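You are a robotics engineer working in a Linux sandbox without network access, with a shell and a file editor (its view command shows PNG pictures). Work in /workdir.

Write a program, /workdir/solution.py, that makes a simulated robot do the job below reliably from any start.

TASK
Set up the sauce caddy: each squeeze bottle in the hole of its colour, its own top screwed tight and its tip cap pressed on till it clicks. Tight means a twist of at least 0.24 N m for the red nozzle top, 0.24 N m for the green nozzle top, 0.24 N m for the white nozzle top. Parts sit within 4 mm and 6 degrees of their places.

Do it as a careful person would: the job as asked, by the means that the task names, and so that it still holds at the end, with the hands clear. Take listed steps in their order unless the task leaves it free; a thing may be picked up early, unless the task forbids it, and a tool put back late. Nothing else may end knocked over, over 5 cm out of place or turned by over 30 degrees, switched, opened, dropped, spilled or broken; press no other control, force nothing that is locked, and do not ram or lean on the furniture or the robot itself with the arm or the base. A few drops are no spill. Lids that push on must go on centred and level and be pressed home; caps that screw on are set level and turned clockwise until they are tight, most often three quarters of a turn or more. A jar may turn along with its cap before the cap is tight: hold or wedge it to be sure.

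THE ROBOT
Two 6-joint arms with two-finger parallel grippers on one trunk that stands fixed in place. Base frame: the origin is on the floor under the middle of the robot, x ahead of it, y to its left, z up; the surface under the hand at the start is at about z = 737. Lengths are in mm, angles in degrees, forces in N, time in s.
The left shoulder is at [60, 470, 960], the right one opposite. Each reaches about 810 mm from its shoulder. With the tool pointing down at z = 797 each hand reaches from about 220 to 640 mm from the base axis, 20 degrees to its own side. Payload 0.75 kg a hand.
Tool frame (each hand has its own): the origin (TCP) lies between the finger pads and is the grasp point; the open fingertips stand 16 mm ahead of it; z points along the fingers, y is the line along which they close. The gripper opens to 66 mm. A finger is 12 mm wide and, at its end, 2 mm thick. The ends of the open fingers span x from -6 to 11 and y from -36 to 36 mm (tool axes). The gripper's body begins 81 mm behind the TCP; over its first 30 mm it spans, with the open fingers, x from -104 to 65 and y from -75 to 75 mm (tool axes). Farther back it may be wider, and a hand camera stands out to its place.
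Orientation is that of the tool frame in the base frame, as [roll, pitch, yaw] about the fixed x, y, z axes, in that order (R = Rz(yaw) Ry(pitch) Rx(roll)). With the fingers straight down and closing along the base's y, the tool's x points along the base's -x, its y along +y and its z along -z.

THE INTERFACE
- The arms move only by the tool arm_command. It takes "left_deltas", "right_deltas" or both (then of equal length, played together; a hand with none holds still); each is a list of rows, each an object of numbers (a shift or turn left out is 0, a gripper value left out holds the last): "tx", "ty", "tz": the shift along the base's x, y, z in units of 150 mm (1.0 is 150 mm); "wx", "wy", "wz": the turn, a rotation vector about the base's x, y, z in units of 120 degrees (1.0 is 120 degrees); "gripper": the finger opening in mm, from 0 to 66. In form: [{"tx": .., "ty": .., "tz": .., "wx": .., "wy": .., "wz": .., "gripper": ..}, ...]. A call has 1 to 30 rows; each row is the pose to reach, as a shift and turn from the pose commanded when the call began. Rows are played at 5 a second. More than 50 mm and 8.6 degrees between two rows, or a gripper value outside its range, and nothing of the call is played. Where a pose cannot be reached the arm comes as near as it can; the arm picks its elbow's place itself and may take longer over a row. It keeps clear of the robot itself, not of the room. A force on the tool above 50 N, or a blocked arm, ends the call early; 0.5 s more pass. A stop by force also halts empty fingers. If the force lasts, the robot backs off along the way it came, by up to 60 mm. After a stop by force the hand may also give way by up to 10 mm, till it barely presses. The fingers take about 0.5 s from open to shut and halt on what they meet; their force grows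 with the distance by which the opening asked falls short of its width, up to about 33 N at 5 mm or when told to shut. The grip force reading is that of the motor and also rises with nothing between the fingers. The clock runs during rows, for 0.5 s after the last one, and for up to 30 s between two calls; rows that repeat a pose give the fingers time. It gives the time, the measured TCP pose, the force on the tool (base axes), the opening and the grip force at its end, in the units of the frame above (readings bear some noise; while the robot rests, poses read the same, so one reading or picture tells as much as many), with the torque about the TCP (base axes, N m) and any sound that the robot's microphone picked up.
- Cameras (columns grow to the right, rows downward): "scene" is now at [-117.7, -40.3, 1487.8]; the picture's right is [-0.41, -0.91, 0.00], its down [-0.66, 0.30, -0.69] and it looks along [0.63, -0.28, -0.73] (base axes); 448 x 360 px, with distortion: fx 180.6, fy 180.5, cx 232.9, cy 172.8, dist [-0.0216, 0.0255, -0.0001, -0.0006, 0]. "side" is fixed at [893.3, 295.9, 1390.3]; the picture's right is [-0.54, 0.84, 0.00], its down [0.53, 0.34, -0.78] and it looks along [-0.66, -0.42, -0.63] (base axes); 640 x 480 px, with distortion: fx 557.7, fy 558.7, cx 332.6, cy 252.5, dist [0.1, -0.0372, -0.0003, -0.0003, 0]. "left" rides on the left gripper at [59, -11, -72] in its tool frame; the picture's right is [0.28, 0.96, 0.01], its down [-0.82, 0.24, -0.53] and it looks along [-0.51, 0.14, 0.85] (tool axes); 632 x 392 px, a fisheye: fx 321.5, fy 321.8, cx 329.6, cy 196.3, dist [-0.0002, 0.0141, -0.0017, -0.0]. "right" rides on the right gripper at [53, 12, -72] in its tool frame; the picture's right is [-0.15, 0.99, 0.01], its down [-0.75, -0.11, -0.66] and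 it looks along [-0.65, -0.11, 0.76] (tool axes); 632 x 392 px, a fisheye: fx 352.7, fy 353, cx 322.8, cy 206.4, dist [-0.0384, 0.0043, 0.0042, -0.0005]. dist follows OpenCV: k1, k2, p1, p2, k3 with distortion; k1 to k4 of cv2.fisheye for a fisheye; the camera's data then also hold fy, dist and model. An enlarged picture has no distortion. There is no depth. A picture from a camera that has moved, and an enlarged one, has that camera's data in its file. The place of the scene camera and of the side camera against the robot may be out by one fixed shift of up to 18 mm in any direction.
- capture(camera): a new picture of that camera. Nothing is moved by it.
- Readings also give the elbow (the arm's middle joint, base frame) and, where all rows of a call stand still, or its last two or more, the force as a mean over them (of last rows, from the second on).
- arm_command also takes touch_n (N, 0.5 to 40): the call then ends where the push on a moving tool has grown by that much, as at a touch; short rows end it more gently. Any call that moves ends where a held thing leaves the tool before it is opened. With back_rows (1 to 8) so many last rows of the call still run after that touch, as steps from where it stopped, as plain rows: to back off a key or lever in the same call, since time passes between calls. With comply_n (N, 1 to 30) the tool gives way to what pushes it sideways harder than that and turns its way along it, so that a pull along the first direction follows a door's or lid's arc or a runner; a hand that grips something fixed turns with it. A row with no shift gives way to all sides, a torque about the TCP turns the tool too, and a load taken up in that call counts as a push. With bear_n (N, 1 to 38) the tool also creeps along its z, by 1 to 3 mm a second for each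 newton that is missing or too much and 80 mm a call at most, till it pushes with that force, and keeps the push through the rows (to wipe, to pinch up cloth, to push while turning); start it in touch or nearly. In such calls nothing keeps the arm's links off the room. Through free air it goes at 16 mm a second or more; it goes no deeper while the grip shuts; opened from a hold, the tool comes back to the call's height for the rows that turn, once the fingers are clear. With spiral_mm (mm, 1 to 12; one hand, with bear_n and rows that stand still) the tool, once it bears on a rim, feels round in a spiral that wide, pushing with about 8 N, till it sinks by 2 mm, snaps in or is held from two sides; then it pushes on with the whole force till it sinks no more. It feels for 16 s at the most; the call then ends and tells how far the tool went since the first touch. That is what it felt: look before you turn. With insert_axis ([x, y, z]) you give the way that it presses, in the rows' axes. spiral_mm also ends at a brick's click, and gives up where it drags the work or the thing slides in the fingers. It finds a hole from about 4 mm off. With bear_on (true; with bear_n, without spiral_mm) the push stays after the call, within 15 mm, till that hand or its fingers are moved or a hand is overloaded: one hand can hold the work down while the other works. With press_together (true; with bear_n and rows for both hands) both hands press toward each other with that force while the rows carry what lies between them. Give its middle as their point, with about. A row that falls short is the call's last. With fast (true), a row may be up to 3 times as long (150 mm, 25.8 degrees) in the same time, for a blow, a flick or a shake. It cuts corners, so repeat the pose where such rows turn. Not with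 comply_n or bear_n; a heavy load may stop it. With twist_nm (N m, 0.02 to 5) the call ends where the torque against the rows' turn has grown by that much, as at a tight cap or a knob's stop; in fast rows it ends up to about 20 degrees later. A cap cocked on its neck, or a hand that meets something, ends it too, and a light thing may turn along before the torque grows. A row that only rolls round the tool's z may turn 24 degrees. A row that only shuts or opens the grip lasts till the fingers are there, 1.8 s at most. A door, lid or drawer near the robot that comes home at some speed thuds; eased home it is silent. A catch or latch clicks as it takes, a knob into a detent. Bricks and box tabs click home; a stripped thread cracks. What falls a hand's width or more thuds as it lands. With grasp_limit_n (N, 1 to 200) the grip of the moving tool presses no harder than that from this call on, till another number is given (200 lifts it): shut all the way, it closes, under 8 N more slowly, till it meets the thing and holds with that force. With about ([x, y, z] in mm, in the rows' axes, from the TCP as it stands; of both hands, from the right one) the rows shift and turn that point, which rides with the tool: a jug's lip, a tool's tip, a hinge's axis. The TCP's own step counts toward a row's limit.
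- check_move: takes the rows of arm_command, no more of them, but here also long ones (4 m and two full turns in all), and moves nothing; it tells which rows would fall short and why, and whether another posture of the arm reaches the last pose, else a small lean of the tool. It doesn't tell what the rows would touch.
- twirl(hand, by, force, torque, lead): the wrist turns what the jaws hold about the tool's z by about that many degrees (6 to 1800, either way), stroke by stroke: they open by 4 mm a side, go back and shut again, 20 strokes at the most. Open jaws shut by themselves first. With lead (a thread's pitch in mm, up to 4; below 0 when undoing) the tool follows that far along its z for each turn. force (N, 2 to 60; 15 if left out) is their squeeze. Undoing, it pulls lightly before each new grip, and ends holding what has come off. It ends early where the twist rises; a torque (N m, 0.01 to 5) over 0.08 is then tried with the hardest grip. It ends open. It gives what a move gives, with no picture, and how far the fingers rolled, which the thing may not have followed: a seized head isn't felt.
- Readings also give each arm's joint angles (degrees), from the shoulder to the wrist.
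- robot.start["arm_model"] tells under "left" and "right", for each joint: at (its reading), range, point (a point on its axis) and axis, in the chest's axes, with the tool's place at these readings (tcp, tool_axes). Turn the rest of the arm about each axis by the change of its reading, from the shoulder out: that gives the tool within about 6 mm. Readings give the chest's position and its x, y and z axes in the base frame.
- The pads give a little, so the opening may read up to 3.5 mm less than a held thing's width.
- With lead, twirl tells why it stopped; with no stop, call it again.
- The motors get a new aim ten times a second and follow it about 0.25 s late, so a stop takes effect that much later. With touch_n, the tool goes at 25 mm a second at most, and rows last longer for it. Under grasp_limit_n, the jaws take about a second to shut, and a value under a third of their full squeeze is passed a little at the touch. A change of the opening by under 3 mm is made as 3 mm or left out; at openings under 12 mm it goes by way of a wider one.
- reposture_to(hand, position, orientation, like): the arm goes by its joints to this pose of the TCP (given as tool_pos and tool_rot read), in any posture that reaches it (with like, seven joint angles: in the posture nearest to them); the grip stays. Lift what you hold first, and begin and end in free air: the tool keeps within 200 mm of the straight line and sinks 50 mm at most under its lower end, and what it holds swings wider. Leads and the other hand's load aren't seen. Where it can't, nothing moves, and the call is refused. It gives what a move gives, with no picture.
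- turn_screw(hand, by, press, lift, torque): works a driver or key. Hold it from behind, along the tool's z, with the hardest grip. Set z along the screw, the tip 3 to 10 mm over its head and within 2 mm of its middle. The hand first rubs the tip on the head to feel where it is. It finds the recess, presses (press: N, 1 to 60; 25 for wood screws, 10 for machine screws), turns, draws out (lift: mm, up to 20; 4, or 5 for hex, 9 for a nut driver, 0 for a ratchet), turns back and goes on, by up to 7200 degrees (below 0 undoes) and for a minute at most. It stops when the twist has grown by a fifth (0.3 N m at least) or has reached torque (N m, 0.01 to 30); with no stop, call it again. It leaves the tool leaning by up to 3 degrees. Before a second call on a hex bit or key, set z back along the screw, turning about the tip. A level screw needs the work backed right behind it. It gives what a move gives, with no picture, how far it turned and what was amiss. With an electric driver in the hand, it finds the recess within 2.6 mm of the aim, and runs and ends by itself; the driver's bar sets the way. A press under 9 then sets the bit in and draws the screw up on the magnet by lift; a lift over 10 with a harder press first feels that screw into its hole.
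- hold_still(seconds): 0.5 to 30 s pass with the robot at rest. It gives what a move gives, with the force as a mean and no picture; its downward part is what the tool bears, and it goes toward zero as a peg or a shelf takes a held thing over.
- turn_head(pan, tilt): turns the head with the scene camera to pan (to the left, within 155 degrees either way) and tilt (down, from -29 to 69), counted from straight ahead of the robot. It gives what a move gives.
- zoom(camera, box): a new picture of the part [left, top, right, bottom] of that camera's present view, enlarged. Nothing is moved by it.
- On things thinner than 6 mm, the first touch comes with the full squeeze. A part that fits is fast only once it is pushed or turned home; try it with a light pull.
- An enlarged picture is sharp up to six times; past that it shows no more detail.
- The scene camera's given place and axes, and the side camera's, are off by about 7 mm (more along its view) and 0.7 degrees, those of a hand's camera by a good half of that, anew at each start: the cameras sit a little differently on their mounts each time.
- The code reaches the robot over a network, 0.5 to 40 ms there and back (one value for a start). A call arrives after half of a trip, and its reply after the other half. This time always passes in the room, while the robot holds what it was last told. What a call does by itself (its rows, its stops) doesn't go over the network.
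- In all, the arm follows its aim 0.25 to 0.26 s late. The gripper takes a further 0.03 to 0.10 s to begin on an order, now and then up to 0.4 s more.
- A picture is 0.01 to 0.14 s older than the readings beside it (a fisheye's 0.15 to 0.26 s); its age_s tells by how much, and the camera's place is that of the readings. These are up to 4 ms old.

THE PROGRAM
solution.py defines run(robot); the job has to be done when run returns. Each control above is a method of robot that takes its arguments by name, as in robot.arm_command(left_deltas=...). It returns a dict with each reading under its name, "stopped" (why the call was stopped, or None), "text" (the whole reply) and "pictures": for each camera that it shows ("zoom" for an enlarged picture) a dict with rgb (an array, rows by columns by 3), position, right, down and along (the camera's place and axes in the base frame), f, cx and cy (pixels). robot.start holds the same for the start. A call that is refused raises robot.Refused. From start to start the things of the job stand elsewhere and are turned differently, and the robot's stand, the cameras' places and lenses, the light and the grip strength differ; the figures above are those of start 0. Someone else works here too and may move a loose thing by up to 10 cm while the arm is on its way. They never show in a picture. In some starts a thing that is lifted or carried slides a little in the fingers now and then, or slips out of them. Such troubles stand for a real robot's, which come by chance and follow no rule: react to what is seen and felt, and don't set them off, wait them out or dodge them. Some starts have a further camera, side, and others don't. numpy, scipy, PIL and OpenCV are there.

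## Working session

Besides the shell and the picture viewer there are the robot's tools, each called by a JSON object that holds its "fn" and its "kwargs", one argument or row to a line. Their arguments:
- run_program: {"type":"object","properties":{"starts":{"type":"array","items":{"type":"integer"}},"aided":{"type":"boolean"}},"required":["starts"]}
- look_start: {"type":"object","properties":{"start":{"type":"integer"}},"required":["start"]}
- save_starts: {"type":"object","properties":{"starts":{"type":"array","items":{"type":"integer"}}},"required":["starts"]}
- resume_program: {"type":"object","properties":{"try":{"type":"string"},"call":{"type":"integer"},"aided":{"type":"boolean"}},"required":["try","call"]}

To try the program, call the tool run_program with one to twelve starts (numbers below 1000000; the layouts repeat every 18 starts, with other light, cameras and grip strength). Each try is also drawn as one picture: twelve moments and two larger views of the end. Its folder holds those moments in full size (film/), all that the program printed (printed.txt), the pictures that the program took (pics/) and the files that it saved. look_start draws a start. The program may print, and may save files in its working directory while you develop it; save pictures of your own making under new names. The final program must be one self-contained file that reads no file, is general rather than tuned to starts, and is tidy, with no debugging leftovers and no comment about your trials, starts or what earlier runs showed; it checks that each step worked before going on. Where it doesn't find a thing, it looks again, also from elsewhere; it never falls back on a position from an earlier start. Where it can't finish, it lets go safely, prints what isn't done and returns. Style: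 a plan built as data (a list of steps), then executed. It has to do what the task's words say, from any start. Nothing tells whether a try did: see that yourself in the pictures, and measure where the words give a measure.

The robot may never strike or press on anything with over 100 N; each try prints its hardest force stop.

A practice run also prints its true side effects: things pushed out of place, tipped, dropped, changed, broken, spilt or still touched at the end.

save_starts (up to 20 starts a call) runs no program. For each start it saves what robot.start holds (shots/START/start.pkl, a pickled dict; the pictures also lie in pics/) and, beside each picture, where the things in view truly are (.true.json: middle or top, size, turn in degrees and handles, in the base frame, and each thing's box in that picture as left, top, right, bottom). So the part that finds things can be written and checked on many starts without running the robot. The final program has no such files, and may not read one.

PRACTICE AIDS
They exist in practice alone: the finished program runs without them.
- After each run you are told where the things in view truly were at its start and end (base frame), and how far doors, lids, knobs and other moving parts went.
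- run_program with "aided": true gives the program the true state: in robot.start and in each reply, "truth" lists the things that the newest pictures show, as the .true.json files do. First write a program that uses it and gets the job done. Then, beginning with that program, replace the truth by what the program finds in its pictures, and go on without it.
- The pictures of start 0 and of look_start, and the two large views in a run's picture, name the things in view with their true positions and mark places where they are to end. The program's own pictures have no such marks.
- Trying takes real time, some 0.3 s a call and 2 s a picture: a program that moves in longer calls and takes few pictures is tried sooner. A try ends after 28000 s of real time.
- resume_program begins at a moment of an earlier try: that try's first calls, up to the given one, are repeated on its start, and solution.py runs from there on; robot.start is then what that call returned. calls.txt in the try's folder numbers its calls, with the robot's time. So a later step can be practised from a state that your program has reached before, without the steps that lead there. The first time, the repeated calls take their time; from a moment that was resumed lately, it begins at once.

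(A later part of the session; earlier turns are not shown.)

```bash
cd /workdir && cat dev/src/90_job.py
```

```text
# ---------------------------------------------------------------- the job

Step = namedtuple("Step", "title kit done act")
STEADYING = [(i + j, backed(hold_at(BOTTLE, height, pointing(0, tilt)), 5))
             for (i, height), (j, tilt) in product(enumerate((74, 70, 80)), enumerate((86, 81)))]
PATIENCE = 9  # failures that one bottle's steps may have


class Job(Fitter):
    """One hand steadies each bottle on the board while the other fits its top and cap; then it goes into the caddy."""

    def __init__(self, robot):
        super().__init__(robot)
        self.holder, self.worker = self.arms
        self.calibrated, self.staged, self.checked = set(), None, False

    # the first look

    def look_round(self):
        for arm in self.arms:
            self.park(arm)
        self.survey()
        for pan in -25, 25:
            if not self.caddy.known:
                self.survey(pan)
        if not self.caddy.known:
            raise Trouble("the caddy is not in sight")

    def learn_arms(self):
        for arm in self.arms:
            if arm not in self.calibrated:
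                self.calibrate(arm)
                self.calibrated.add(arm)
        self.look_round()
        tops = [self.middle(kit.top) for kit in self.kits.values() if kit.top.known]
        self.holder, self.worker = sorted(self.arms, key=lambda arm: -sum(norm(top - arm.shoulder) for top in tops))

    # the steps for one bottle

    def loose(self, kit):
        """The top and the cap as far as they are still to be fetched."""
        return [part for part, base in ((kit.top, kit.bottle), (kit.cap, kit.top)) if part.parent is not base]

    def found(self, kit):
        return all(part.known and not part.doubtful for part in kit)

    def find_parts(self, kit):
        for part in kit:
            if not part.known:
                self.search(part)
            if part.doubtful:
                self.inspect(part)

    def prepare_parts(self, kit):
        """Looks at the loose parts from near, and moves those that the working hand can't take as they lie."""
        for part in self.loose(kit):
            if not part.inspected:
                self.inspect(part)
                if not next(self.ways(self.worker, part, without=[kit.bottle]), None):
                    self.shift(part, self.worker)

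    def steadying(self, kit, pose):
        """The way for the holding hand to a bottle at a pose, if the other hand can do all its work there."""
        solids = self.obstacles(self.holder, [kit.bottle, self.worker])
        ways = [(cost, self.reach_for(self.holder, BOTTLE, pose, hold, solids)) for cost, hold in STEADYING]
        ways = sorted((Way(cost + way[0], self.holder, way[1]) for cost, way in ways if way), key=lambda way: way.cost)
        return next((way for way in ways[:3 if self.caution else 6] if self.workable(kit, pose, way.postures[1])), None)

    def workable(self, kit, pose, holding):
        """Whether the working hand can fetch, screw and press beside the holding arm's posture."""
        arm, top = self.worker, pose @ Pose(JOINTS[TOP].home * Z)
        seats = {TOP: pose @ Pose(JOINTS[TOP].rest * Z), CAP: top @ Pose(JOINTS[CAP].rest * Z)}
        more = self.arm_solids(self.holder, holding, 52) + [Solid(pose, *solid) for solid in BOTTLE.solids]
        solids = self.obstacles(arm, [*kit, self.holder]) + more
        if self.screw_start(arm, top, solids) is None or self.press_start(arm, seats[CAP], solids) is None:
            return False
        for part in self.loose(kit):
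            more += [Solid(top, *solid) for solid in TOP.solids if part is kit.cap]
            if not next(self.ways(arm, part, seats[part.shape], 10, more=more, without=[kit.bottle]), None):
                return False
        return True

    def suits(self, kit, pose):
        with self.cautious():
            return self.steadying(kit, pose)

    def work_cost(self, point):
        near, far = (norm((point - arm.shoulder)[:2]) for arm in (self.worker, self.holder))
        return math.inf if near > 535 or far > 760 else abs(near - 440) / 12 + max(0, far - 640) / 10

    def stage(self, kit):
        """Stands a bottle where both hands can work on it, and clears the holding hand's lane for that."""
        spot = min(level_grid(self.board, BOARD[0] - 45, BOARD[1] - 45, 15).reshape(-1, 3), key=self.work_cost)
        lane = spot + np.outer(np.arange(0, 240, 15), unit((self.holder.shoulder - spot) * [1, 1, 0]))
        gap = {thing: np.linalg.norm((lane - self.middle(thing))[:, :2], axis=1).min() - thing.shape.height / 2
               for thing in self.things[1:] if thing.known and thing.parent is self.floor and thing is not kit.bottle}
        hindering = sorted((thing for thing in gap if gap[thing] < 90 or thing in kit), key=gap.get)
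        while not self.try_staging(kit):
            if not hindering:
                raise Trouble(f"there is no place to work on the {kit.bottle.name}")
            thing = hindering.pop(0)
            self.shift(thing, self.holder if thing.shape is BOTTLE else self.worker)
        self.staged = kit

    def try_staging(self, kit):
        bottle, pose = kit.bottle, self.pose(kit.bottle)
        if angle(pose.axis, Z) < 3 and self.work_cost(pose.p) < 7 and self.suits(kit, pose):
            return True
        arms = self.get_at(bottle)
        for point in self.free_places(bottle, self.work_cost)[:16]:
            seat = Pose(point, self.board.R)
            if self.suits(kit, seat) and self.fetch(bottle, arms, seat):
                self.set_down(bottle, seat)
                return True
        return False

    def steadied(self, kit):
        return kit.bottle.parent is self.holder and angle(self.pose(kit.bottle).axis, Z) < UPRIGHT

    def release(self, bottle):
        if bottle.parent is self.holder:
            self.park(self.worker)
            self.find_again(self.leave(bottle), bottle, 0.3, 0.2)

    def steady(self, kit):
        self.release(kit.bottle)
        way = self.steadying(kit, self.pose(kit.bottle))
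        if way is None:
            raise Trouble(f"the {kit.bottle.name} can't be held where it stands")
        self.take(kit.bottle, way)
        self.check_hold(self.holder, kit.bottle)

    def put_on(self, part, base):
        joint = JOINTS[part.shape]
        if not self.fetch(part, [self.worker], self.pose(base) @ Pose(joint.rest * Z), joint.mouth - joint.rest):
            raise Trouble(f"there is no way to bring the {part.name} to the {base.name}")
        self.set_on(part, base)

    def stow(self, kit):
        bottle = kit.bottle
        self.release(bottle)
        seat = self.hole(bottle) @ Pose(-HOLE_DEPTH * Z)
        if not self.fetch(bottle, self.arms, seat, HOLE_DEPTH):
            self.shift(bottle, self.nearest_arm(seat.p))
            if not self.fetch(bottle, self.arms, seat, HOLE_DEPTH):
                raise Trouble(f"there is no way to bring the {bottle.name} to its hole")
        self.insert(bottle)
        self.checked = False

    # when a step has failed, and at the end

    def clear_hands(self):
        """Puts down what is held, draws the hands back and parks them."""
        self.staged = None
        for arm in self.worker, self.holder:
            if self.held(arm):
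                self.put_away(self.held(arm))
            if not self.parked(arm):
                self.grip(arm, min(66, arm.opening + 14), grasp_limit_n=200)
                path = self.line(arm, self.posture(arm), backed(self.pose(arm), 40) + 15 * Z, 12)
                if path and self.room(arm, path[-1], self.obstacles(arm)) > 10:
                    self.follow(arm, path)
            self.park(arm)

    def start_over(self):
        for thing in self.things:
            if thing in self.missed and thing.parent is self.floor:
                self.seek(self.panorama(), thing, SURE)
        self.clear_hands()
        self.look_round()
        self.checked = True


def make_plan(job):
    """All steps in their order. Each can tell whether it is done, so the plan can be taken up again anywhere."""
    def steps_for(colour):
        kit = bottle, top, cap = job.kits[colour]
        return [
            Step(f"prepare the {colour} top and cap", kit, lambda: all(part.inspected for part in job.loose(kit)),
                 lambda: job.prepare_parts(kit)),
            Step(f"stand the {colour} bottle at a work place", kit, lambda: cap.fastened or job.staged is kit,
                 lambda: job.stage(kit)),
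            Step(f"hold the {colour} bottle", kit, lambda: cap.fastened or job.steadied(kit),
                 lambda: job.steady(kit)),
            Step(f"set the {colour} top on", kit, lambda: top.parent is bottle, lambda: job.put_on(top, bottle)),
            Step(f"screw the {colour} top tight", kit, lambda: top.fastened, lambda: job.screw(job.worker, top)),
            Step(f"set the {colour} cap on", kit, lambda: cap.parent is top, lambda: job.put_on(cap, top)),
            Step(f"press the {colour} cap home", kit, lambda: cap.fastened, lambda: job.press(job.worker, cap)),
            Step(f"put the {colour} bottle into its hole", kit, lambda: job.stowed(bottle), lambda: job.stow(kit))]

    plan = [Step("learn how the arms truly stand", None, lambda: len(job.calibrated) == 2, job.learn_arms)]
    plan += [Step(f"find the {colour} parts", kit, partial(job.found, kit), partial(job.find_parts, kit))
             for colour, kit in job.kits.items()]
    for colour in sorted(job.holes, key=lambda colour: abs(job.holes[colour][0])):
        plan += steps_for(colour)
    return plan + [Step("clear the hands and look the work over", None, lambda: job.checked, job.start_over)]


def attempt(job, act):
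    """Runs an action; gives whether it worked."""
    try:
        act()
        return True
    except (Trouble, job.robot.Refused) as trouble:
        print("trouble:", trouble)
        return False


def execute(job, plan):
    """Does the first open step again and again. A bottle that keeps failing waits for the others."""
    failures = Counter()
    while True:
        steps = [step for step in plan if failures[step.kit] < PATIENCE and not step.done()]
        if not steps or failures[None] >= PATIENCE:
            return
        step = min(steps, key=lambda step: failures[step.kit] // 3 if step.kit else 0)
        job.whim = 3.0 * failures[step.kit]
        print(step.title)
        if not attempt(job, step.act):
            failures[step.kit] += 1
            while failures[None] < PATIENCE and not attempt(job, job.start_over):
                failures[None] += 1
                job.whim += 3.0


def run(robot):
    job = Job(robot)
    if not any(attempt(job, job.look_round) for _ in range(3)):
        print("not done: nothing was moved, since the work was not found")
        return
    plan = make_plan(job)
    execute(job, plan)
    attempt(job, job.clear_hands)
    undone = [step.title for step in plan if not step.done()]
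    print("not done: " + "; ".join(undone) if undone else "all three bottles stand in the caddy, closed and capped")
```

```bash
cd /workdir && cat dev/src/75_survey.py
```

```text
# ---------------------------------------------------------------- keeping track of the things

Kit = namedtuple("Kit", "bottle top cap")
HOLE_DEPTH = CADDY.PLATE - CADDY.FLOOR
TABLE_HUE = np.array([1.04, 1, 0.92])  # a warm grey, to which the scene camera is balanced
LIKELY, FAIR, SURE = 0.22, 0.37, 0.45  # merits of a find
# heights on its base: where a part meets it, where it rests and where it is home; how near it must be set
Joint = namedtuple("Joint", "mouth rest home slack")
JOINTS = {TOP: Joint(132.0, 125.5, 119.5, 0.8), CAP: Joint(47.0, 37.2, 35.7, 0.5)}


class Surveyor(Planner):
    """Finds the things, first from afar and then from near."""

    def __init__(self, robot):
        super().__init__(robot)
        self.board, self.caddy, self.holes, self.missed = None, Thing("caddy", CADDY), {}, set()
        self.kits = {colour: Kit(Thing(f"{colour} bottle", BOTTLE, colour), Thing(f"{colour} top", TOP, colour),
                                 Thing(f"{colour} cap", CAP, colour)) for colour in COLOURS}
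        self.things = [self.caddy] + [thing for things in zip(*self.kits.values()) for thing in things]

    def middle(self, thing):
        return self.pose(thing)(thing.shape.middle)

    def nearest_arm(self, point):
        return min(self.arms, key=lambda arm: norm(point - arm.shoulder))

    def hole(self, bottle):
        return self.pose(self.caddy) @ Pose(self.holes[bottle.colour])

    def in_hole(self, bottle, height):
        """Whether a bottle stands in its hole with its foot at most that high over the plate."""
        pose = self.hole(bottle).inv @ self.pose(bottle)
        return norm(pose.p[:2]) < 5 and angle(pose.axis, Z) < 6 and pose.p[2] < height

    def stowed(self, bottle):
        return bottle.known and not isinstance(bottle.parent, Arm) and self.in_hole(bottle, 5 - HOLE_DEPTH)

    def panorama(self, pan=0.0, tilt=52.0):
        self.call("turn_head", pan=pan, tilt=tilt)
        self.head = View(self.robot.capture(camera="scene")["pictures"]["scene"])
        table = self.head.sample(self.head.rgb, level_grid(self.pose(self.floor), 340, 640, 10)) + 1.0
        self.balance = np.clip(np.median(TABLE_HUE * table[..., 1:2] / table, (0, 1)), 0.8, 1.25)
        points = np.array(list(product((320, 570), (-390, 0, 390), [self.pose(self.floor).p[2] + 20])))
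        return View.stitched([self.picture(None, point, 0.25 * norm(point - self.head.eye)) for point in points])

    def survey(self, pan=0.0):
        """Looks at everything with the scene camera, and seeks afresh what has left its place."""
        view = self.panorama(pan)
        if self.board is None:
            self.furnish(view)
        while self.missed:
            self.missed.pop().known = False
        for thing in self.things:
            if not thing.fastened and not (thing.known and self.confirm(view, thing)):
                self.seek(view, thing, SURE if thing.known or thing.losses > 1 else LIKELY)
        self.furnish(view)

    def furnish(self, view):
        """Sets up the table, the board and the space behind it, where the leaflet may stand."""
        view.pose, floor = self.camera(view.arm), self.pose(self.floor)
        board = find_board(view, floor.p[2]) or self.board
        if board is None:
            raise Trouble("the board is not in sight")
        self.board = board = floor @ Pose((floor.inv(board.p)) * [1, 1, 0], rz(heading(board.R[:, 0])))
        self.furniture = [Solid(board, (-2000, -230, -100), (2000, 1000, -BOARD[2] - 5)),
                          Solid(board, (-BOARD[0], -BOARD[1], -50), (*BOARD[:2], -5))]
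        back = board @ Pose([0, BOARD[1] + 20, -BOARD[2]], axis_turn(1, 2, -20))
        walls = [Solid(back, (x, 0, 0), (x + 70, 200, 300)) for x in range(-350, 350, 70)]
        self.furniture += [wall for wall in walls
                           if all(wall.distance(self.middle(thing)) > 20 for thing in self.things if thing.known)]

    def confirm(self, view, thing, **options):
        """Whether a wide picture shows a thing where it should be."""
        view.pose = self.camera(view.arm)
        part = view.part(self.middle(thing), self.figure(thing).reach + 40)
        self.unsettle(thing, [1, 1, 0.1], [0.1, 0.1, 0.5])
        fit = part and self.check(part, thing, **options)
        if fit and not view.arm:
            view.pose = self.camera(None)
            score = min(fit.score, self.spot(view, thing, self.pose(thing)) or 1)
            thing.clarity = score * (score > SURE)
        return fit

    def spot(self, view, thing, pose):
        """How well a wide picture shows a thing at a pose; None if it would be mostly hidden there."""
        shape, covers = self.figure(thing), self.covers(thing, view.arm)
        part, contour = view.part(pose(shape.middle), shape.reach + 20), shape.contour(pose, view.eye)
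        if part and part.shows(part.trace(contour, covers)[1]).sum() > np.clip(0.6 * len(contour.points), 45, 130):
            return locate(part, shape, thing.colour, pose, np.diag([9, 9, 9, 2, 2, 2]), covers).score

    def watch(self):
        """Makes sure with the scene camera that nothing has been moved."""
        views, gone = [], []
        for thing in self.things:
            if thing.clarity and thing.parent in (self.floor, self.caddy) and self.caddy not in gone:
                hull = self.pose(thing)(thing.shape.hull)
                views += [view for view in views if view.shows(view.project(hull), 10).all()][:1] \
                    or [self.picture(None, self.middle(thing), 240)]
                if (self.spot(views[-1], thing, self.pose(thing)) or 1) < 0.7 * thing.clarity:
                    gone.append(thing)
        if gone:
            self.lose(*gone)

    def travel(self, arm, goal):
        super().travel(arm, goal)
        self.watch()

    def seats(self, part):
        """Where else than on the board a part may be, as (parent, pose on it)."""
        bottle, top, _ = self.kits[part.colour]
        if part is bottle:
            return [(self.caddy, Pose(hole - HOLE_DEPTH * Z)) for hole in CADDY.HOLES if self.caddy.known]
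        possible = bottle.known and (part is top or top.fastened)
        return [(bottle if part is top else top, Pose(JOINTS[part.shape].rest * Z))] * possible

    def seek(self, view, thing, least):
        """Looks for a thing all over a wide picture, and takes a find of more than the least merit; gives the merit."""
        view.pose = self.camera(view.arm)
        merit, parent, pose, spread = self.best_caddy(view) if thing is self.caddy else self.best_part(view, thing)
        if merit > least:
            pose, thing.inspected = self.pose(parent).inv @ pose, False
            thing.doubtful = merit < SURE and parent is self.floor
            self.place(thing, parent, pose, spread)
            if not self.confirm(view, thing, least=0.3, spread=4):
                self.place(thing, parent, pose, np.minimum(spread, [8, 8, 8, 20, 20, 20]))
        return merit

    def best_caddy(self, view):
        """The best find of the caddy, as (merit, parent, pose, spread)."""
        parts = [(part.shape, self.relative(part, self.caddy)) for part in self.things[1:]
                 if part.known and self.carried(part, self.caddy)]
        fit = find_caddy(view, Joined(CADDY, parts), self.board, self.holes and self.pose(self.caddy))
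        if fit.score < 0.58:
            return 0, None, None, None
        self.holes = self.holes or dict(zip(label_colours(view, fit.pose), CADDY.HOLES))
        middle = view.on_plane(view.project(fit.pose(CADDY.middle)), self.board.p[2] + CADDY.PLATE)
        pose = Pose(middle - CADDY.middle, rz(heading(fit.pose.R[:, 0])))
        return fit.score, self.floor, pose, [40, 40, 0.5, 0.1, 0.1, 4]

    def best_part(self, view, part):
        """The best find of a part, on a seat or lying about, as (merit, parent, pose, spread)."""
        finds = [(0, None, None, None)]
        for base, seat in self.seats(part):
            pose = self.pose(base) @ seat
            if view.sample(view.colour(part.colour), pose(part.shape.hull)).mean() > 0.2:
                finds.append((3 * ((self.spot(view, part, pose) or 0) - 0.42), base, pose, [1] * 6))
        others = [(other.shape, self.pose(other)) for other in self.things
                  if other.known and not self.carried(other, part) and (other.shape, part.shape) != (CADDY, BOTTLE)]
        fingers = [(Fingers(arm.opening), self.pose(arm)) for arm in self.arms if arm is view.arm]
        for leans, weight in zip(RESTS[part.shape], (1, 0.85)):
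            if max(find[0] for find in finds) < (0.5 if part.shape is BOTTLE else FAIR):
                merit, fit = find_part(view, self.figure(part), part.colour, leans, self.board, others, fingers)
                finds += [(weight * merit, self.floor, *self.rest_of(view, part.shape, fit.pose))] if fit else []
        return max(finds, key=lambda find: find[0])

    def rest_of(self, view, shape, seen):
        """How a part that was seen from afar lies on what is below it, and how surely."""
        R, middle = settled(shape, seen.axis), seen(shape.middle)
        for _ in range(3):
            pose = resting(shape, R, support(self.board, middle, 0.7 * shape.radius))
            middle = view.on_plane(view.project(seen(shape.middle)), pose(shape.middle)[2])
        if -14 < (np.abs(self.board.inv(middle)[:2]) - BOARD[:2]).max() < 10 + shape.radius:
            return pose, [40, 40, 5, 8, 8, 20]
        return pose, [40, 40, 0.4, 0.5, 0.5, 20]

    def face(self, arm, point, distances, headings, rolls, clear):
        """Takes an arm's camera to where it sees a point; gives whether it could."""
        ahead, candidates = heading(point - arm.shoulder), []
        for far, off, roll, tilt in product(distances, headings, rolls, range(0, 70, 10)):
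            R = pointing(ahead + off, tilt, roll)
            cost = tilt / 10 + abs(off - headings[0]) / 10 + (far - distances[0]) / 20
            candidates.append((cost, [Pose(point - R @ (arm.mount.p + far * unit([-0.4, 0, 1])), R)]))
        way = self.choose(arm, candidates, self.obstacles(arm), 66, clear, near=self.posture(arm))
        if way:
            self.travel(arm, way[1][0])
        return bool(way)

    def calibrate(self, arm):
        """Learns an arm's errors from its own fingers and from views of the caddy."""
        self.make_room(arm)
        self.grip(arm, 40)
        seen, fingers = 0, False
        for off, roll in (0, 180), (-35, -80), (35, 80), (0, 0), (-20, 130), (20, -130):
            if seen < 3 and self.face(arm, self.middle(self.caddy), (280, 340, 400), (off, off - 15, off + 15), [roll], 45):
                seen += bool(self.sight(arm, self.caddy))
                fingers = fingers or self.sight_fingers(arm)
        if seen < 2:
            self.caddy.known = False
            raise Trouble(f"the {arm.side} camera doesn't find the caddy")

    def search(self, thing):
        """Looks for a thing from above, place by place, with the hands' cameras."""
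        merit = LIKELY
        for along in sorted((-300, -100, 100, 300), reverse=thing.shape is not BOTTLE):
            point = self.board([along, 0, 0])
            arm = self.nearest_arm(point)
            self.make_room(arm)
            if self.face(arm, point, (330, 380), (0, -30, 30), (0, 180), 45):
                merit = max(merit, self.seek(self.picture(arm), thing, merit))
            if merit > SURE:
                break
        if not thing.known:
            raise Trouble(f"the {thing.name} is nowhere to be seen")

    def inspect(self, thing):
        """Finds from near how a part lies, and for a cap which of its ends is open."""
        arm = self.nearest_arm(self.middle(thing))
        self.make_room(arm)
        self.grip(arm, 66)
        if not self.face(arm, self.middle(thing), (170, 210, 260), (0, -30, 30, -60, 60), (0, 180), 25):
            raise Trouble(f"the {thing.name} is out of reach")
        shape = self.figure(thing)
        view = self.picture(arm, self.middle(thing), shape.reach + 15)
        usual, rare = (find_near(view, shape, thing.colour, self.middle(thing), leans, self.covers(thing, arm))
                       for leans in RESTS[thing.shape])
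        fit = rare if rare.score > usual.score + 0.05 else usual
        for pose, spread in self.rest_of(view, thing.shape, fit.pose), (fit.pose, [3] * 6):
            self.place(thing, self.floor, self.pose(self.floor).inv @ pose, np.minimum(spread, 5))
            if self.check(view, thing, least=max(0.47, 0.85 * fit.score)):
                thing.inspected, thing.doubtful = True, False
                return
        self.lose(thing)

    def find_again(self, arm, thing, shift=(1.5, 1.5, 0.5), tilt=1.0):
        """Measures a thing that should not have moved much."""
        for slack in 1, 4:
            self.unsettle(thing, np.multiply(slack, shift), slack * tilt)
            if self.sight(arm, thing):
                return
        self.lose(thing)

    def find_whole(self, arm, part, slack):
        """Measures a bottle, which may have shifted and leant, by one of its parts."""
        bottle = self.kits[part.colour].bottle
        for factor in 1, 5:
            self.unsettle(bottle, factor * slack * (1 - Z / 2), factor * slack)
            self.unsettle(part, 0.3 * (factor - 1), factor - 1)
            if self.sight(arm, part):
                return
        self.lose(part)

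    def miss(self, thing):
        """Marks a thing to be sought afresh; till then its last place is kept clear."""
        thing = self.kits[thing.colour].bottle if thing.fastened else thing
        thing.clarity, thing.losses = 0.0, thing.losses + 1
        self.missed.add(thing)

    def lose(self, *things):
        for thing in things:
            self.miss(thing)
        raise Trouble(f"the {things[0].name} is not where it should be")
```

```bash
cd /workdir && cat dev/src/60_rig.py dev/src/40_arm.py
```

```text
# ---------------------------------------------------------------- moving and looking

TABLE_HEIGHT = 737.0  # roughly; the true height is measured


class Trouble(Exception):
    """A step did not work out."""


def centred(shape, pose):
    return Pose(pose(shape.middle), pose.R)


def stretched(across, along, axis):
    """Covariance with one spread across an axis and another along it."""
    return across ** 2 * np.eye(3) + (along ** 2 - across ** 2) * np.outer(axis, axis)


def stacked(shift, tilt):
    return np.block([[shift, np.zeros((3, 3))], [np.zeros((3, 3)), tilt]])


class Rig:
    """The robot with its estimate of itself and of the things."""
    JOINT_ERROR, JOINT_PLAY = np.array([1.3, 0.6, 0.6, 3.2, 1.6, 2.6]), np.array([0.04, 0.05, 0.08, 0.15, 0.15, 0.15])

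    def __init__(self, robot):
        self.robot, self.belief, self.things = robot, Belief(), []
        self.left, self.right = self.arms = Arm("left", robot.start), Arm("right", robot.start)
        self.head, self.balance = View(robot.start["pictures"]["scene"]), np.ones(3)
        self.floor, self.clicks = Thing("face of the board", None), 0
        self.belief.put(self.floor, Pose([440, 0, TABLE_HEIGHT + BOARD[2]]), [0.01, 0.01, 10, 0.4, 0.4, 0.01])
        self.belief.put("scene", Pose(), [9, 9, 12, 0.6, 0.6, 0.6])
        for arm in self.arms:
            self.belief.put((arm, "error"), np.zeros(6), self.JOINT_ERROR)
            self.belief.put((arm, "play"), np.zeros(6), self.JOINT_PLAY)
            self.belief.put((arm, "mount"), Pose(), [2.5, 2.5, 7, 0.25, 0.25, 0.25])

    def other(self, arm):
        return self.left if arm is self.right else self.right

    # where things truly are

    def error(self, arm):
        return self.belief[arm, "error"] + self.belief[arm, "play"]

    def posture(self, arm):
        return arm.q + self.error(arm)

    def pose(self, item):
        """The estimated true pose of an arm's tool or of a thing."""
        if item is None:
            return Pose()
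        if isinstance(item, Arm):
            return item.tool(self.posture(item))
        return self.pose(item.parent) @ self.belief[item]

    def relative(self, thing, base):
        return self.pose(base).inv @ self.pose(thing)

    def camera(self, arm):
        """The estimated true pose of an arm's camera, or of the scene camera for None."""
        if arm is None:
            return self.head.pose @ self.belief["scene"]
        return self.pose(arm) @ arm.mount @ self.belief[arm, "mount"]

    def place(self, thing, parent, pose, spread):
        """Starts the estimate of a thing afresh, from its pose in the parent's frame."""
        thing.parent, thing.known = parent, True
        self.belief.put(thing, pose, np.full(6, 0.01))
        self.unsettle(thing, spread[:3], spread[3:])

    def hand_over(self, thing, parent, shift=0.5, tilt=1.0):
        """From now on the thing moves with another parent."""
        self.belief.rebase(thing, lambda: self.pose(parent).inv @ self.pose(thing))
        thing.parent = parent
        self.unsettle(thing, shift, tilt)

    def unsettle(self, thing, shift, tilt):
        """The thing may have shifted along the room's axes, and turned about its middle."""
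        lever = np.eye(6)
        lever[:3, 3:] = np.cross(self.belief[thing].R @ thing.shape.middle, np.eye(3)).T * math.pi / 180
        lever = lever @ stacked(*[self.pose(thing.parent).R.T] * 2)
        self.belief.loosen(thing, lever @ np.diag(np.square(np.r_[np.ones(3) * shift, np.ones(3) * tilt])) @ lever.T)

    # moving

    def call(self, control, **arguments):
        reply = getattr(self.robot, control)(**arguments)
        self.clicks += any(sound in str(reply.get("heard")) for sound in ("snap", "click"))
        for arm in self.arms:
            before = arm.q
            arm.read(reply)
            self.belief.fade((arm, "play"), np.exp(-np.abs(arm.q - before) / 3), self.JOINT_PLAY)
        return reply

    def command(self, arm, steps, opening=None, **options):
        """Plays rows, each a shift and turn from the present aim."""
        rows = [dict(zip(("tx", "ty", "tz", "wx", "wy", "wz"), map(float, step / np.repeat([150, 120], 3))))
                for step in steps]
        if opening is not None:
            rows[0]["gripper"] = float(opening)
        reply = self.call("arm_command", **{arm.side + "_deltas": rows}, **options)
        if reply["stopped"]:
            arm.lead = arm.softness(arm.q)[0]
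        return reply

    def grip(self, arm, opening, **options):
        return self.command(arm, np.zeros((2, 6)), opening, **options)

    def follow(self, arm, path, **options):
        """Takes the arm through true postures; gives the last reply."""
        aims = arm.aims([q - self.error(arm) for q in path])
        start, poses = arm.tool(aims[0]), []
        for a, b in zip(aims, aims[1:]):
            gap = arm.tool(a).gap(arm.tool(b))
            count = int(max(norm(gap[:3]) / 42, norm(gap[3:]) / 7.5)) + 1
            poses += [arm.tool(q) for q in np.linspace(a, b, count + 1)[1:]]
        poses.append(poses[-1])
        before = arm.q
        for mark in range(0, len(poses), 30):
            reply = self.command(arm, [start.gap(pose) for pose in poses[mark:mark + 30]], **options)
            start = poses[mark:mark + 30][-1]
            if reply["stopped"]:
                return reply
        arm.note_move(before, aims[-1])
        return reply

    def swivel(self, arm, posture):
        """Goes to a near posture joint by joint, as the wrist must to pass its straight position."""
        before, aim = arm.q, arm.aims([posture - self.error(arm)])[-1]
        self.call("reposture_to", hand=arm.side, position=list(arm.tool(aim).p), orientation=to_angles(arm.tool(aim).R),
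                  like=list(np.insert(aim * arm.signs, 2, 0)))
        arm.note_move(before, aim)

    def line(self, arm, start, pose, step=8.0):
        """Postures along the straight way from a posture to a pose, or None if the arm can't go there."""
        here, path = arm.tool(start), [start]
        gap = here.gap(pose)
        count = int(max(norm(gap[:3]) / step, norm(gap[3:]) * 4 / step)) + 1
        for share in np.arange(1, count + 1) / count:
            q = arm.nearest(here.nudged(share * gap), path[-1])
            if q is None or np.abs(q - path[-1]).max() > 12 + step:
                return None
            path.append(q)
        return path[1:]

    def glide(self, arm, pose, step=8.0, **options):
        path = self.line(arm, self.posture(arm), pose, step)
        if path is None:
            raise Trouble(f"the {arm.side} arm can't reach that far")
        return self.follow(arm, path, **options)

    def trace(self, arm, poses):
        """Takes the tool through poses that lie close together, one a row."""
        path = [self.posture(arm)]
        for pose in poses:
            path += self.line(arm, path[-1], pose) or [None]
            if path[-1] is None:
                raise Trouble(f"the {arm.side} arm can't reach that far")
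        return self.follow(arm, path[1:])

    def settle(self, arm, pose, across, along, tilt, axis=None, point=(0, 0, 0), tries=6):
        """Brings a point of the tool to within some slack of its goal, moving only the joints that help.

        The slack grows with each try, and has doubled after `tries`."""
        axis = pose.axis if axis is None else axis
        weigh = stacked(stretched(across ** -0.5, along ** -0.5, axis), stretched(tilt ** -0.5, 0.6, axis))
        for done in range(2 * tries + 1):
            q = self.posture(arm)
            miss = weigh @ (arm.tool(q) @ Pose(point)).gap(pose @ Pose(point))
            if norm(miss) < 1 + (done / tries) ** 3 or done == 2 * tries:
                return norm(miss)
            plans, slope = [], weigh @ arm.slope(q, point)
            for used in list(product((0, 1), repeat=6))[1:]:
                step = np.linalg.solve((slope * used).T @ (slope * used) + 0.02 * np.eye(6), (slope * used).T @ miss)
                step = np.where(np.abs(step) > arm.SCATTER / 2, step, 0)
                plans.append((norm(slope @ step - miss) ** 2 + norm(slope * (step != 0) * arm.SCATTER) ** 2
                              + 99 * (not step.any()), step))
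            step = min(plans, key=lambda plan: plan[0])[1]
            run_up = np.sign(step) * np.where(np.abs(step) < 3 * arm.SCATTER, 3 * arm.SCATTER, 0)
            self.follow(arm, [q - run_up] * 2 * bool(run_up.any()) + [q + step] * 2)

    def relax(self, arm, opening=None, **options):
        """Takes the leads off, so that friction holds the joints where they are; may work the fingers too."""
        aim = arm.aim
        arm.lead = np.zeros(6)
        return self.command(arm, [arm.tool(aim).gap(arm.tool(arm.aim))] * 2, opening, **options)

    def roll(self, arm, degrees, push=0.0):
        """Turns the hand about its own axis, pushing down if asked to; gives the twist that it feels."""
        start, rows = arm.tool(arm.aim), int(abs(degrees) / 23) + 1
        arm.lead = arm.lead + arm.strain(arm.q, -push * Z)
        pushed = arm.tool(arm.aim)
        steps = [start.gap(pushed @ Pose(R=rz(degrees * min(i / rows, 1)))) for i in range(not push, rows + 3)]
        return self.command(arm, steps)[arm.side + "_torque"][2]

    # looking

    def picture(self, arm, point=None, radius=None):
        """A picture from an arm's camera or the scene camera, enlarged about a point if one is given."""
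        name, lens = (arm.side, arm.lens) if arm else ("scene", self.head)
        pose = self.camera(arm)
        if point is not None:
            at = lens.pose(pose.inv(point))
            half = np.clip(radius * lens.scale(at), lens.size[0] / 12, None) * np.array([1, 1 if arm else 0.8])
            middle = np.clip(lens.project(at), np.minimum(half, lens.size / 2), np.maximum(lens.size - half, lens.size / 2))
        if point is None or half[0] > 0.3 * lens.size[0]:
            picture = self.robot.capture(camera=name)["pictures"][name]
        else:
            box = [int(round(v)) for v in np.r_[middle - half, middle + half]]
            picture = self.robot.zoom(camera=name, box=box)["pictures"]["zoom"]
        return View(picture if arm else balanced(picture, self.balance), pose, arm)

    def doubt(self, arm, shape, where):
        """Covariance, in the room's axes, of a shape's middle and turn as a camera will find them."""
        axes = stacked(*[self.camera(arm).R] * 2)
        return axes @ self.belief.doubt(lambda: self.camera(arm).inv @ centred(shape, where())) @ axes.T

    def measure(self, view, shape, colour, where, covers=(), least=0.47, gate=5.0, spread=None):
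        """Fits a shape near where it should be and takes the result in; gives the fit, or None."""
        view.pose = self.camera(view.arm)
        doubt = spread ** 2 * np.eye(6) if spread else self.doubt(view.arm, shape, where)
        fit = locate(view, shape, colour, where(), doubt, covers)
        if fit.score < least:
            return None
        seen = view.pose.inv @ centred(shape, fit.pose)
        blur = norm(seen.p) / view.focal[0]
        depth = (0.002 + 0.25 * (blur + 0.6) / min(shape.size, 100)) * norm(seen.p)
        floor = stacked(stretched(0.08 + 0.15 * blur, depth, unit(seen.p)),
                        (0.15 + 15 * blur / shape.size) ** 2 * np.eye(3))
        axes = stacked(*[view.pose.R] * 2)
        info = axes.T @ fit.info @ axes
        surprise = self.belief.observe(lambda: self.camera(view.arm).inv @ centred(shape, where()), seen,
                                       np.linalg.solve(np.eye(6) + info @ floor, info), gate)
        return fit if surprise <= gate else None

    def whole(self, thing):
        """A thing and the parts that are fast on it."""
        return [thing] + [part for other in self.things if other.fastened and other.parent is thing
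                          for part in self.whole(other)]

    def figure(self, thing):
        parts = [(part.shape, self.relative(part, thing)) for part in self.whole(thing)[1:]]
        return Joined(thing.shape, parts) if parts else thing.shape

    def covers(self, thing, seen_by):
        """What may hide a part of a thing from an arm's camera, or from the scene camera."""
        covers = [(other.shape, self.pose(other)) for other in self.things
                  if other.known and other not in self.whole(thing)]
        for arm in self.arms:
            covers.append((Fingers(arm.opening), self.pose(arm)))
            covers += [(solid, solid.pose) for solid in arm.bulk(self.posture(arm), 8) if not seen_by]
        return covers

    def in_view(self, arm, thing, posture):
        """How many points of a thing's contour an arm's camera would see from a posture."""
        now, arm.q = arm.q, posture - self.error(arm)
        lens, frame = arm.lens, arm.lens.pose @ self.camera(arm).inv
        covers = [(shape, frame @ pose) for shape, pose in self.covers(thing, arm)]
        arm.q = now
        return lens.shows(lens.trace(thing.shape.contour(frame @ self.pose(thing), lens.eye), covers)[1], 12).sum()

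    def check(self, view, thing, **options):
        """Measures a thing in a picture that is already taken."""
        return self.measure(view, self.figure(thing), thing.colour, lambda: self.pose(thing),
                            self.covers(thing, view.arm), **options)

    def sight(self, arm, thing, **options):
        """Takes an enlarged picture of a thing and measures it there."""
        shape = self.figure(thing)
        spread = math.sqrt(np.linalg.eigvalsh(self.doubt(arm, shape, lambda: self.pose(thing))[:3, :3])[-1])
        view = self.picture(arm, self.pose(thing)(shape.middle), 0.55 * shape.size + 2.5 * spread + 3)
        return self.check(view, thing, **options)

    def sight_fingers(self, arm):
        """Finds how the camera truly sits on its hand."""
        view = self.picture(arm, self.pose(arm)(5 * Z), arm.opening / 2 + 16)
        return self.measure(view, Fingers(arm.opening), "dark", lambda: self.pose(arm), least=0.6)


# ---------------------------------------------------------------- the arms

class Arm:
    """Kinematics and readings of one arm. A posture is six joint angles."""
    LOW, HIGH = np.array([-175, -104, 2, -175, -105, -175.0]), np.array([175, 70, 178, 175, 126, 175.0])
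    SCATTER = np.array([0.05, 0.15, 0.14, 0.11, 0.13, 0.1])  # of where a joint stops
    STIFFNESS = np.array([43, 265, 227, 10, 37, 10.4])  # N m a radian
    UPPER, FORE, HAND = np.array([60, 0, 300.0]), 300.0, 199.7
    UPPER_ARM, FOREARM = ((-35, -45, 0), (90, 45, 330)), ((-30, -34, -30), (30, 34, 300))
    BODY = [((-42, -76, -120), (32, 76, -78)), ((-112, -24, -138), (-42, 24, -92)), ((32, -26, -110), (68, 26, -60)),
            ((-36, -38, -224), (36, 38, -120))]

    def __init__(self, side, start):
        self.side, self.sign = side, 1 if side == "left" else -1
        self.shoulder = np.array([60.0, 470.0 * self.sign, 960.0])
        self.signs = np.array([-self.sign, 1, 1, -self.sign, 1, -self.sign])
        self.lead = np.zeros(6)  # how far each motor's aim is ahead of its joint
        self.read(start)
        self.lens = View(start["pictures"][side])
        self.mount = self.reading.inv @ self.lens.pose

    def read(self, reply):
        s = self.side
        self.reading = Pose(reply[s + "_tool_pos"], from_angles(*reply[s + "_tool_rot"]))
        self.opening = reply[s + "_grip_width"]
        self.q = np.delete(reply[s + "_joint angles"], 2) * self.signs
        slope, miss = self.slope(self.q), self.tool(self.q).gap(self.reading)
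        self.q = self.q + np.linalg.solve(slope.T @ slope + np.eye(6), slope.T @ miss)

    def links(self, q):
        """Places and axes of the upper arm, the forearm and the tool, for one or many postures."""
        q = np.asarray(q, float).T
        upper = rz(q[0]) @ ry(q[1])
        fore = upper @ ry(q[2])
        tool = fore @ rz(q[3]) @ ry(q[4]) @ rz(q[5])
        elbow = self.shoulder + upper @ self.UPPER
        tcp = elbow + self.FORE * fore[..., 2] + self.HAND * tool[..., 2]
        return (self.shoulder + 0 * elbow, upper), (elbow, fore), (tcp, tool)

    def tool(self, q):
        return Pose(*self.links(q)[2])

    def bulk(self, q, pad):
        """The arm without its fingers, as solids."""
        upper, fore, tool = (Pose(*link) for link in self.links(q))
        boxes = [(upper, self.UPPER_ARM), (fore, self.FOREARM)] + [(tool, box) for box in self.BODY]
        return [Solid(link, *box, pad=pad) for link, box in boxes]

    def slope(self, q, point=(0, 0, 0)):
        """How a point of the tool shifts and turns with each joint."""
        here = self.tool(q) @ Pose(point)
        return np.array([here.gap(self.tool(q + 0.01 * e) @ Pose(point)) for e in np.eye(6)]).T / 0.01

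    def postures(self, pose, margin=2.0):
        """The postures with the elbow up that bring the tool to a pose."""
        wrist = pose.p - self.HAND * pose.axis - self.shoulder
        far, upper, kink = norm(wrist), norm(self.UPPER), angle(self.UPPER, Z)
        if not 120 < far < upper + self.FORE - 1.5 * margin:
            return []
        bend = math.degrees(math.acos((far ** 2 - upper ** 2 - self.FORE ** 2) / (2 * upper * self.FORE)))
        rise = math.degrees(math.acos((far ** 2 + upper ** 2 - self.FORE ** 2) / (2 * upper * far)))
        arm = [heading(wrist), angle(wrist, Z) - rise - kink, bend + kink]
        M = (rz(arm[0]) @ ry(arm[1] + arm[2])).T @ pose.R
        roll, pitch, spin = heading(M[:, 2]), angle(M[:, 2], Z), heading([-M[2, 0], M[2, 1]])
        both = np.r_[arm, roll, pitch, spin], np.r_[arm, wrap(roll + 180), -pitch, wrap(spin + 180)]
        return [q for q in both if (q > self.LOW + margin).all() and (q < self.HIGH - margin).all()]

    def nearest(self, pose, q, margin=0.5):
        return min(self.postures(pose, margin), key=lambda other: np.abs(other - q).sum(), default=None)

    def softness(self, q):
        """How far gravity pulls each joint off its aim, and how far the aim must lead to overcome friction."""
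        (_, upper), (elbow, fore), (tcp, tool) = self.links(q)
        near, wrist, hand = (np.array([elbow, elbow + self.FORE * fore[:, 2], tcp - 90 * tool[:, 2]])
                             - self.shoulder) @ rz(q[0])[:, 0]
        lever = np.cross(tool[:, 2], -Z) @ fore
        droop = [0, (1.27 * near + 2.3 * hand) / 1000, 1.33 * (hand - near) / 1000, 0.37 * lever[2],
                 0.12 * lever @ rz(q[3])[:, 1], 0]
        return np.array(droop), np.array([0.13, 0.4 + abs(near + wrist + 0.35 * hand) / 1050, 0.38, 0.1, 0.2, 0.14])

    def strain(self, q, force):
        """How far the aims must lead for the tool to push with a force."""
        return np.degrees(np.degrees(self.slope(q)[:3].T) @ force / 1000 / self.STIFFNESS)

    @property
    def aim(self):
        return self.q + self.lead - self.softness(self.q)[0]

    def aims(self, path):
        """What to tell the motors so that the joints follow a path in spite of gravity and friction."""
        aims, last, lead = [self.aim], self.q, self.lead
        for q in path:
            droop, band = self.softness(q)
            ahead = np.where(np.abs(q - last) > 0.02, band * np.sign(q - last), lead)
            if len(aims) == 1 and np.abs(ahead - lead).max() > 0.5:
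                aims.append(aims[0] + ahead - lead)
            aims.append(q + ahead - droop)
            last, lead = q, ahead
        return aims

    def note_move(self, before, aim):
        """Keeps track of the leads: a joint that went the way it was led is at the edge of its band."""
        droop, band = self.softness(self.q)
        lead = aim + droop - self.q
        self.lead = np.where((self.q - before) * np.sign(lead) > 0.15, band * np.sign(lead), np.clip(lead, -band, band))
```

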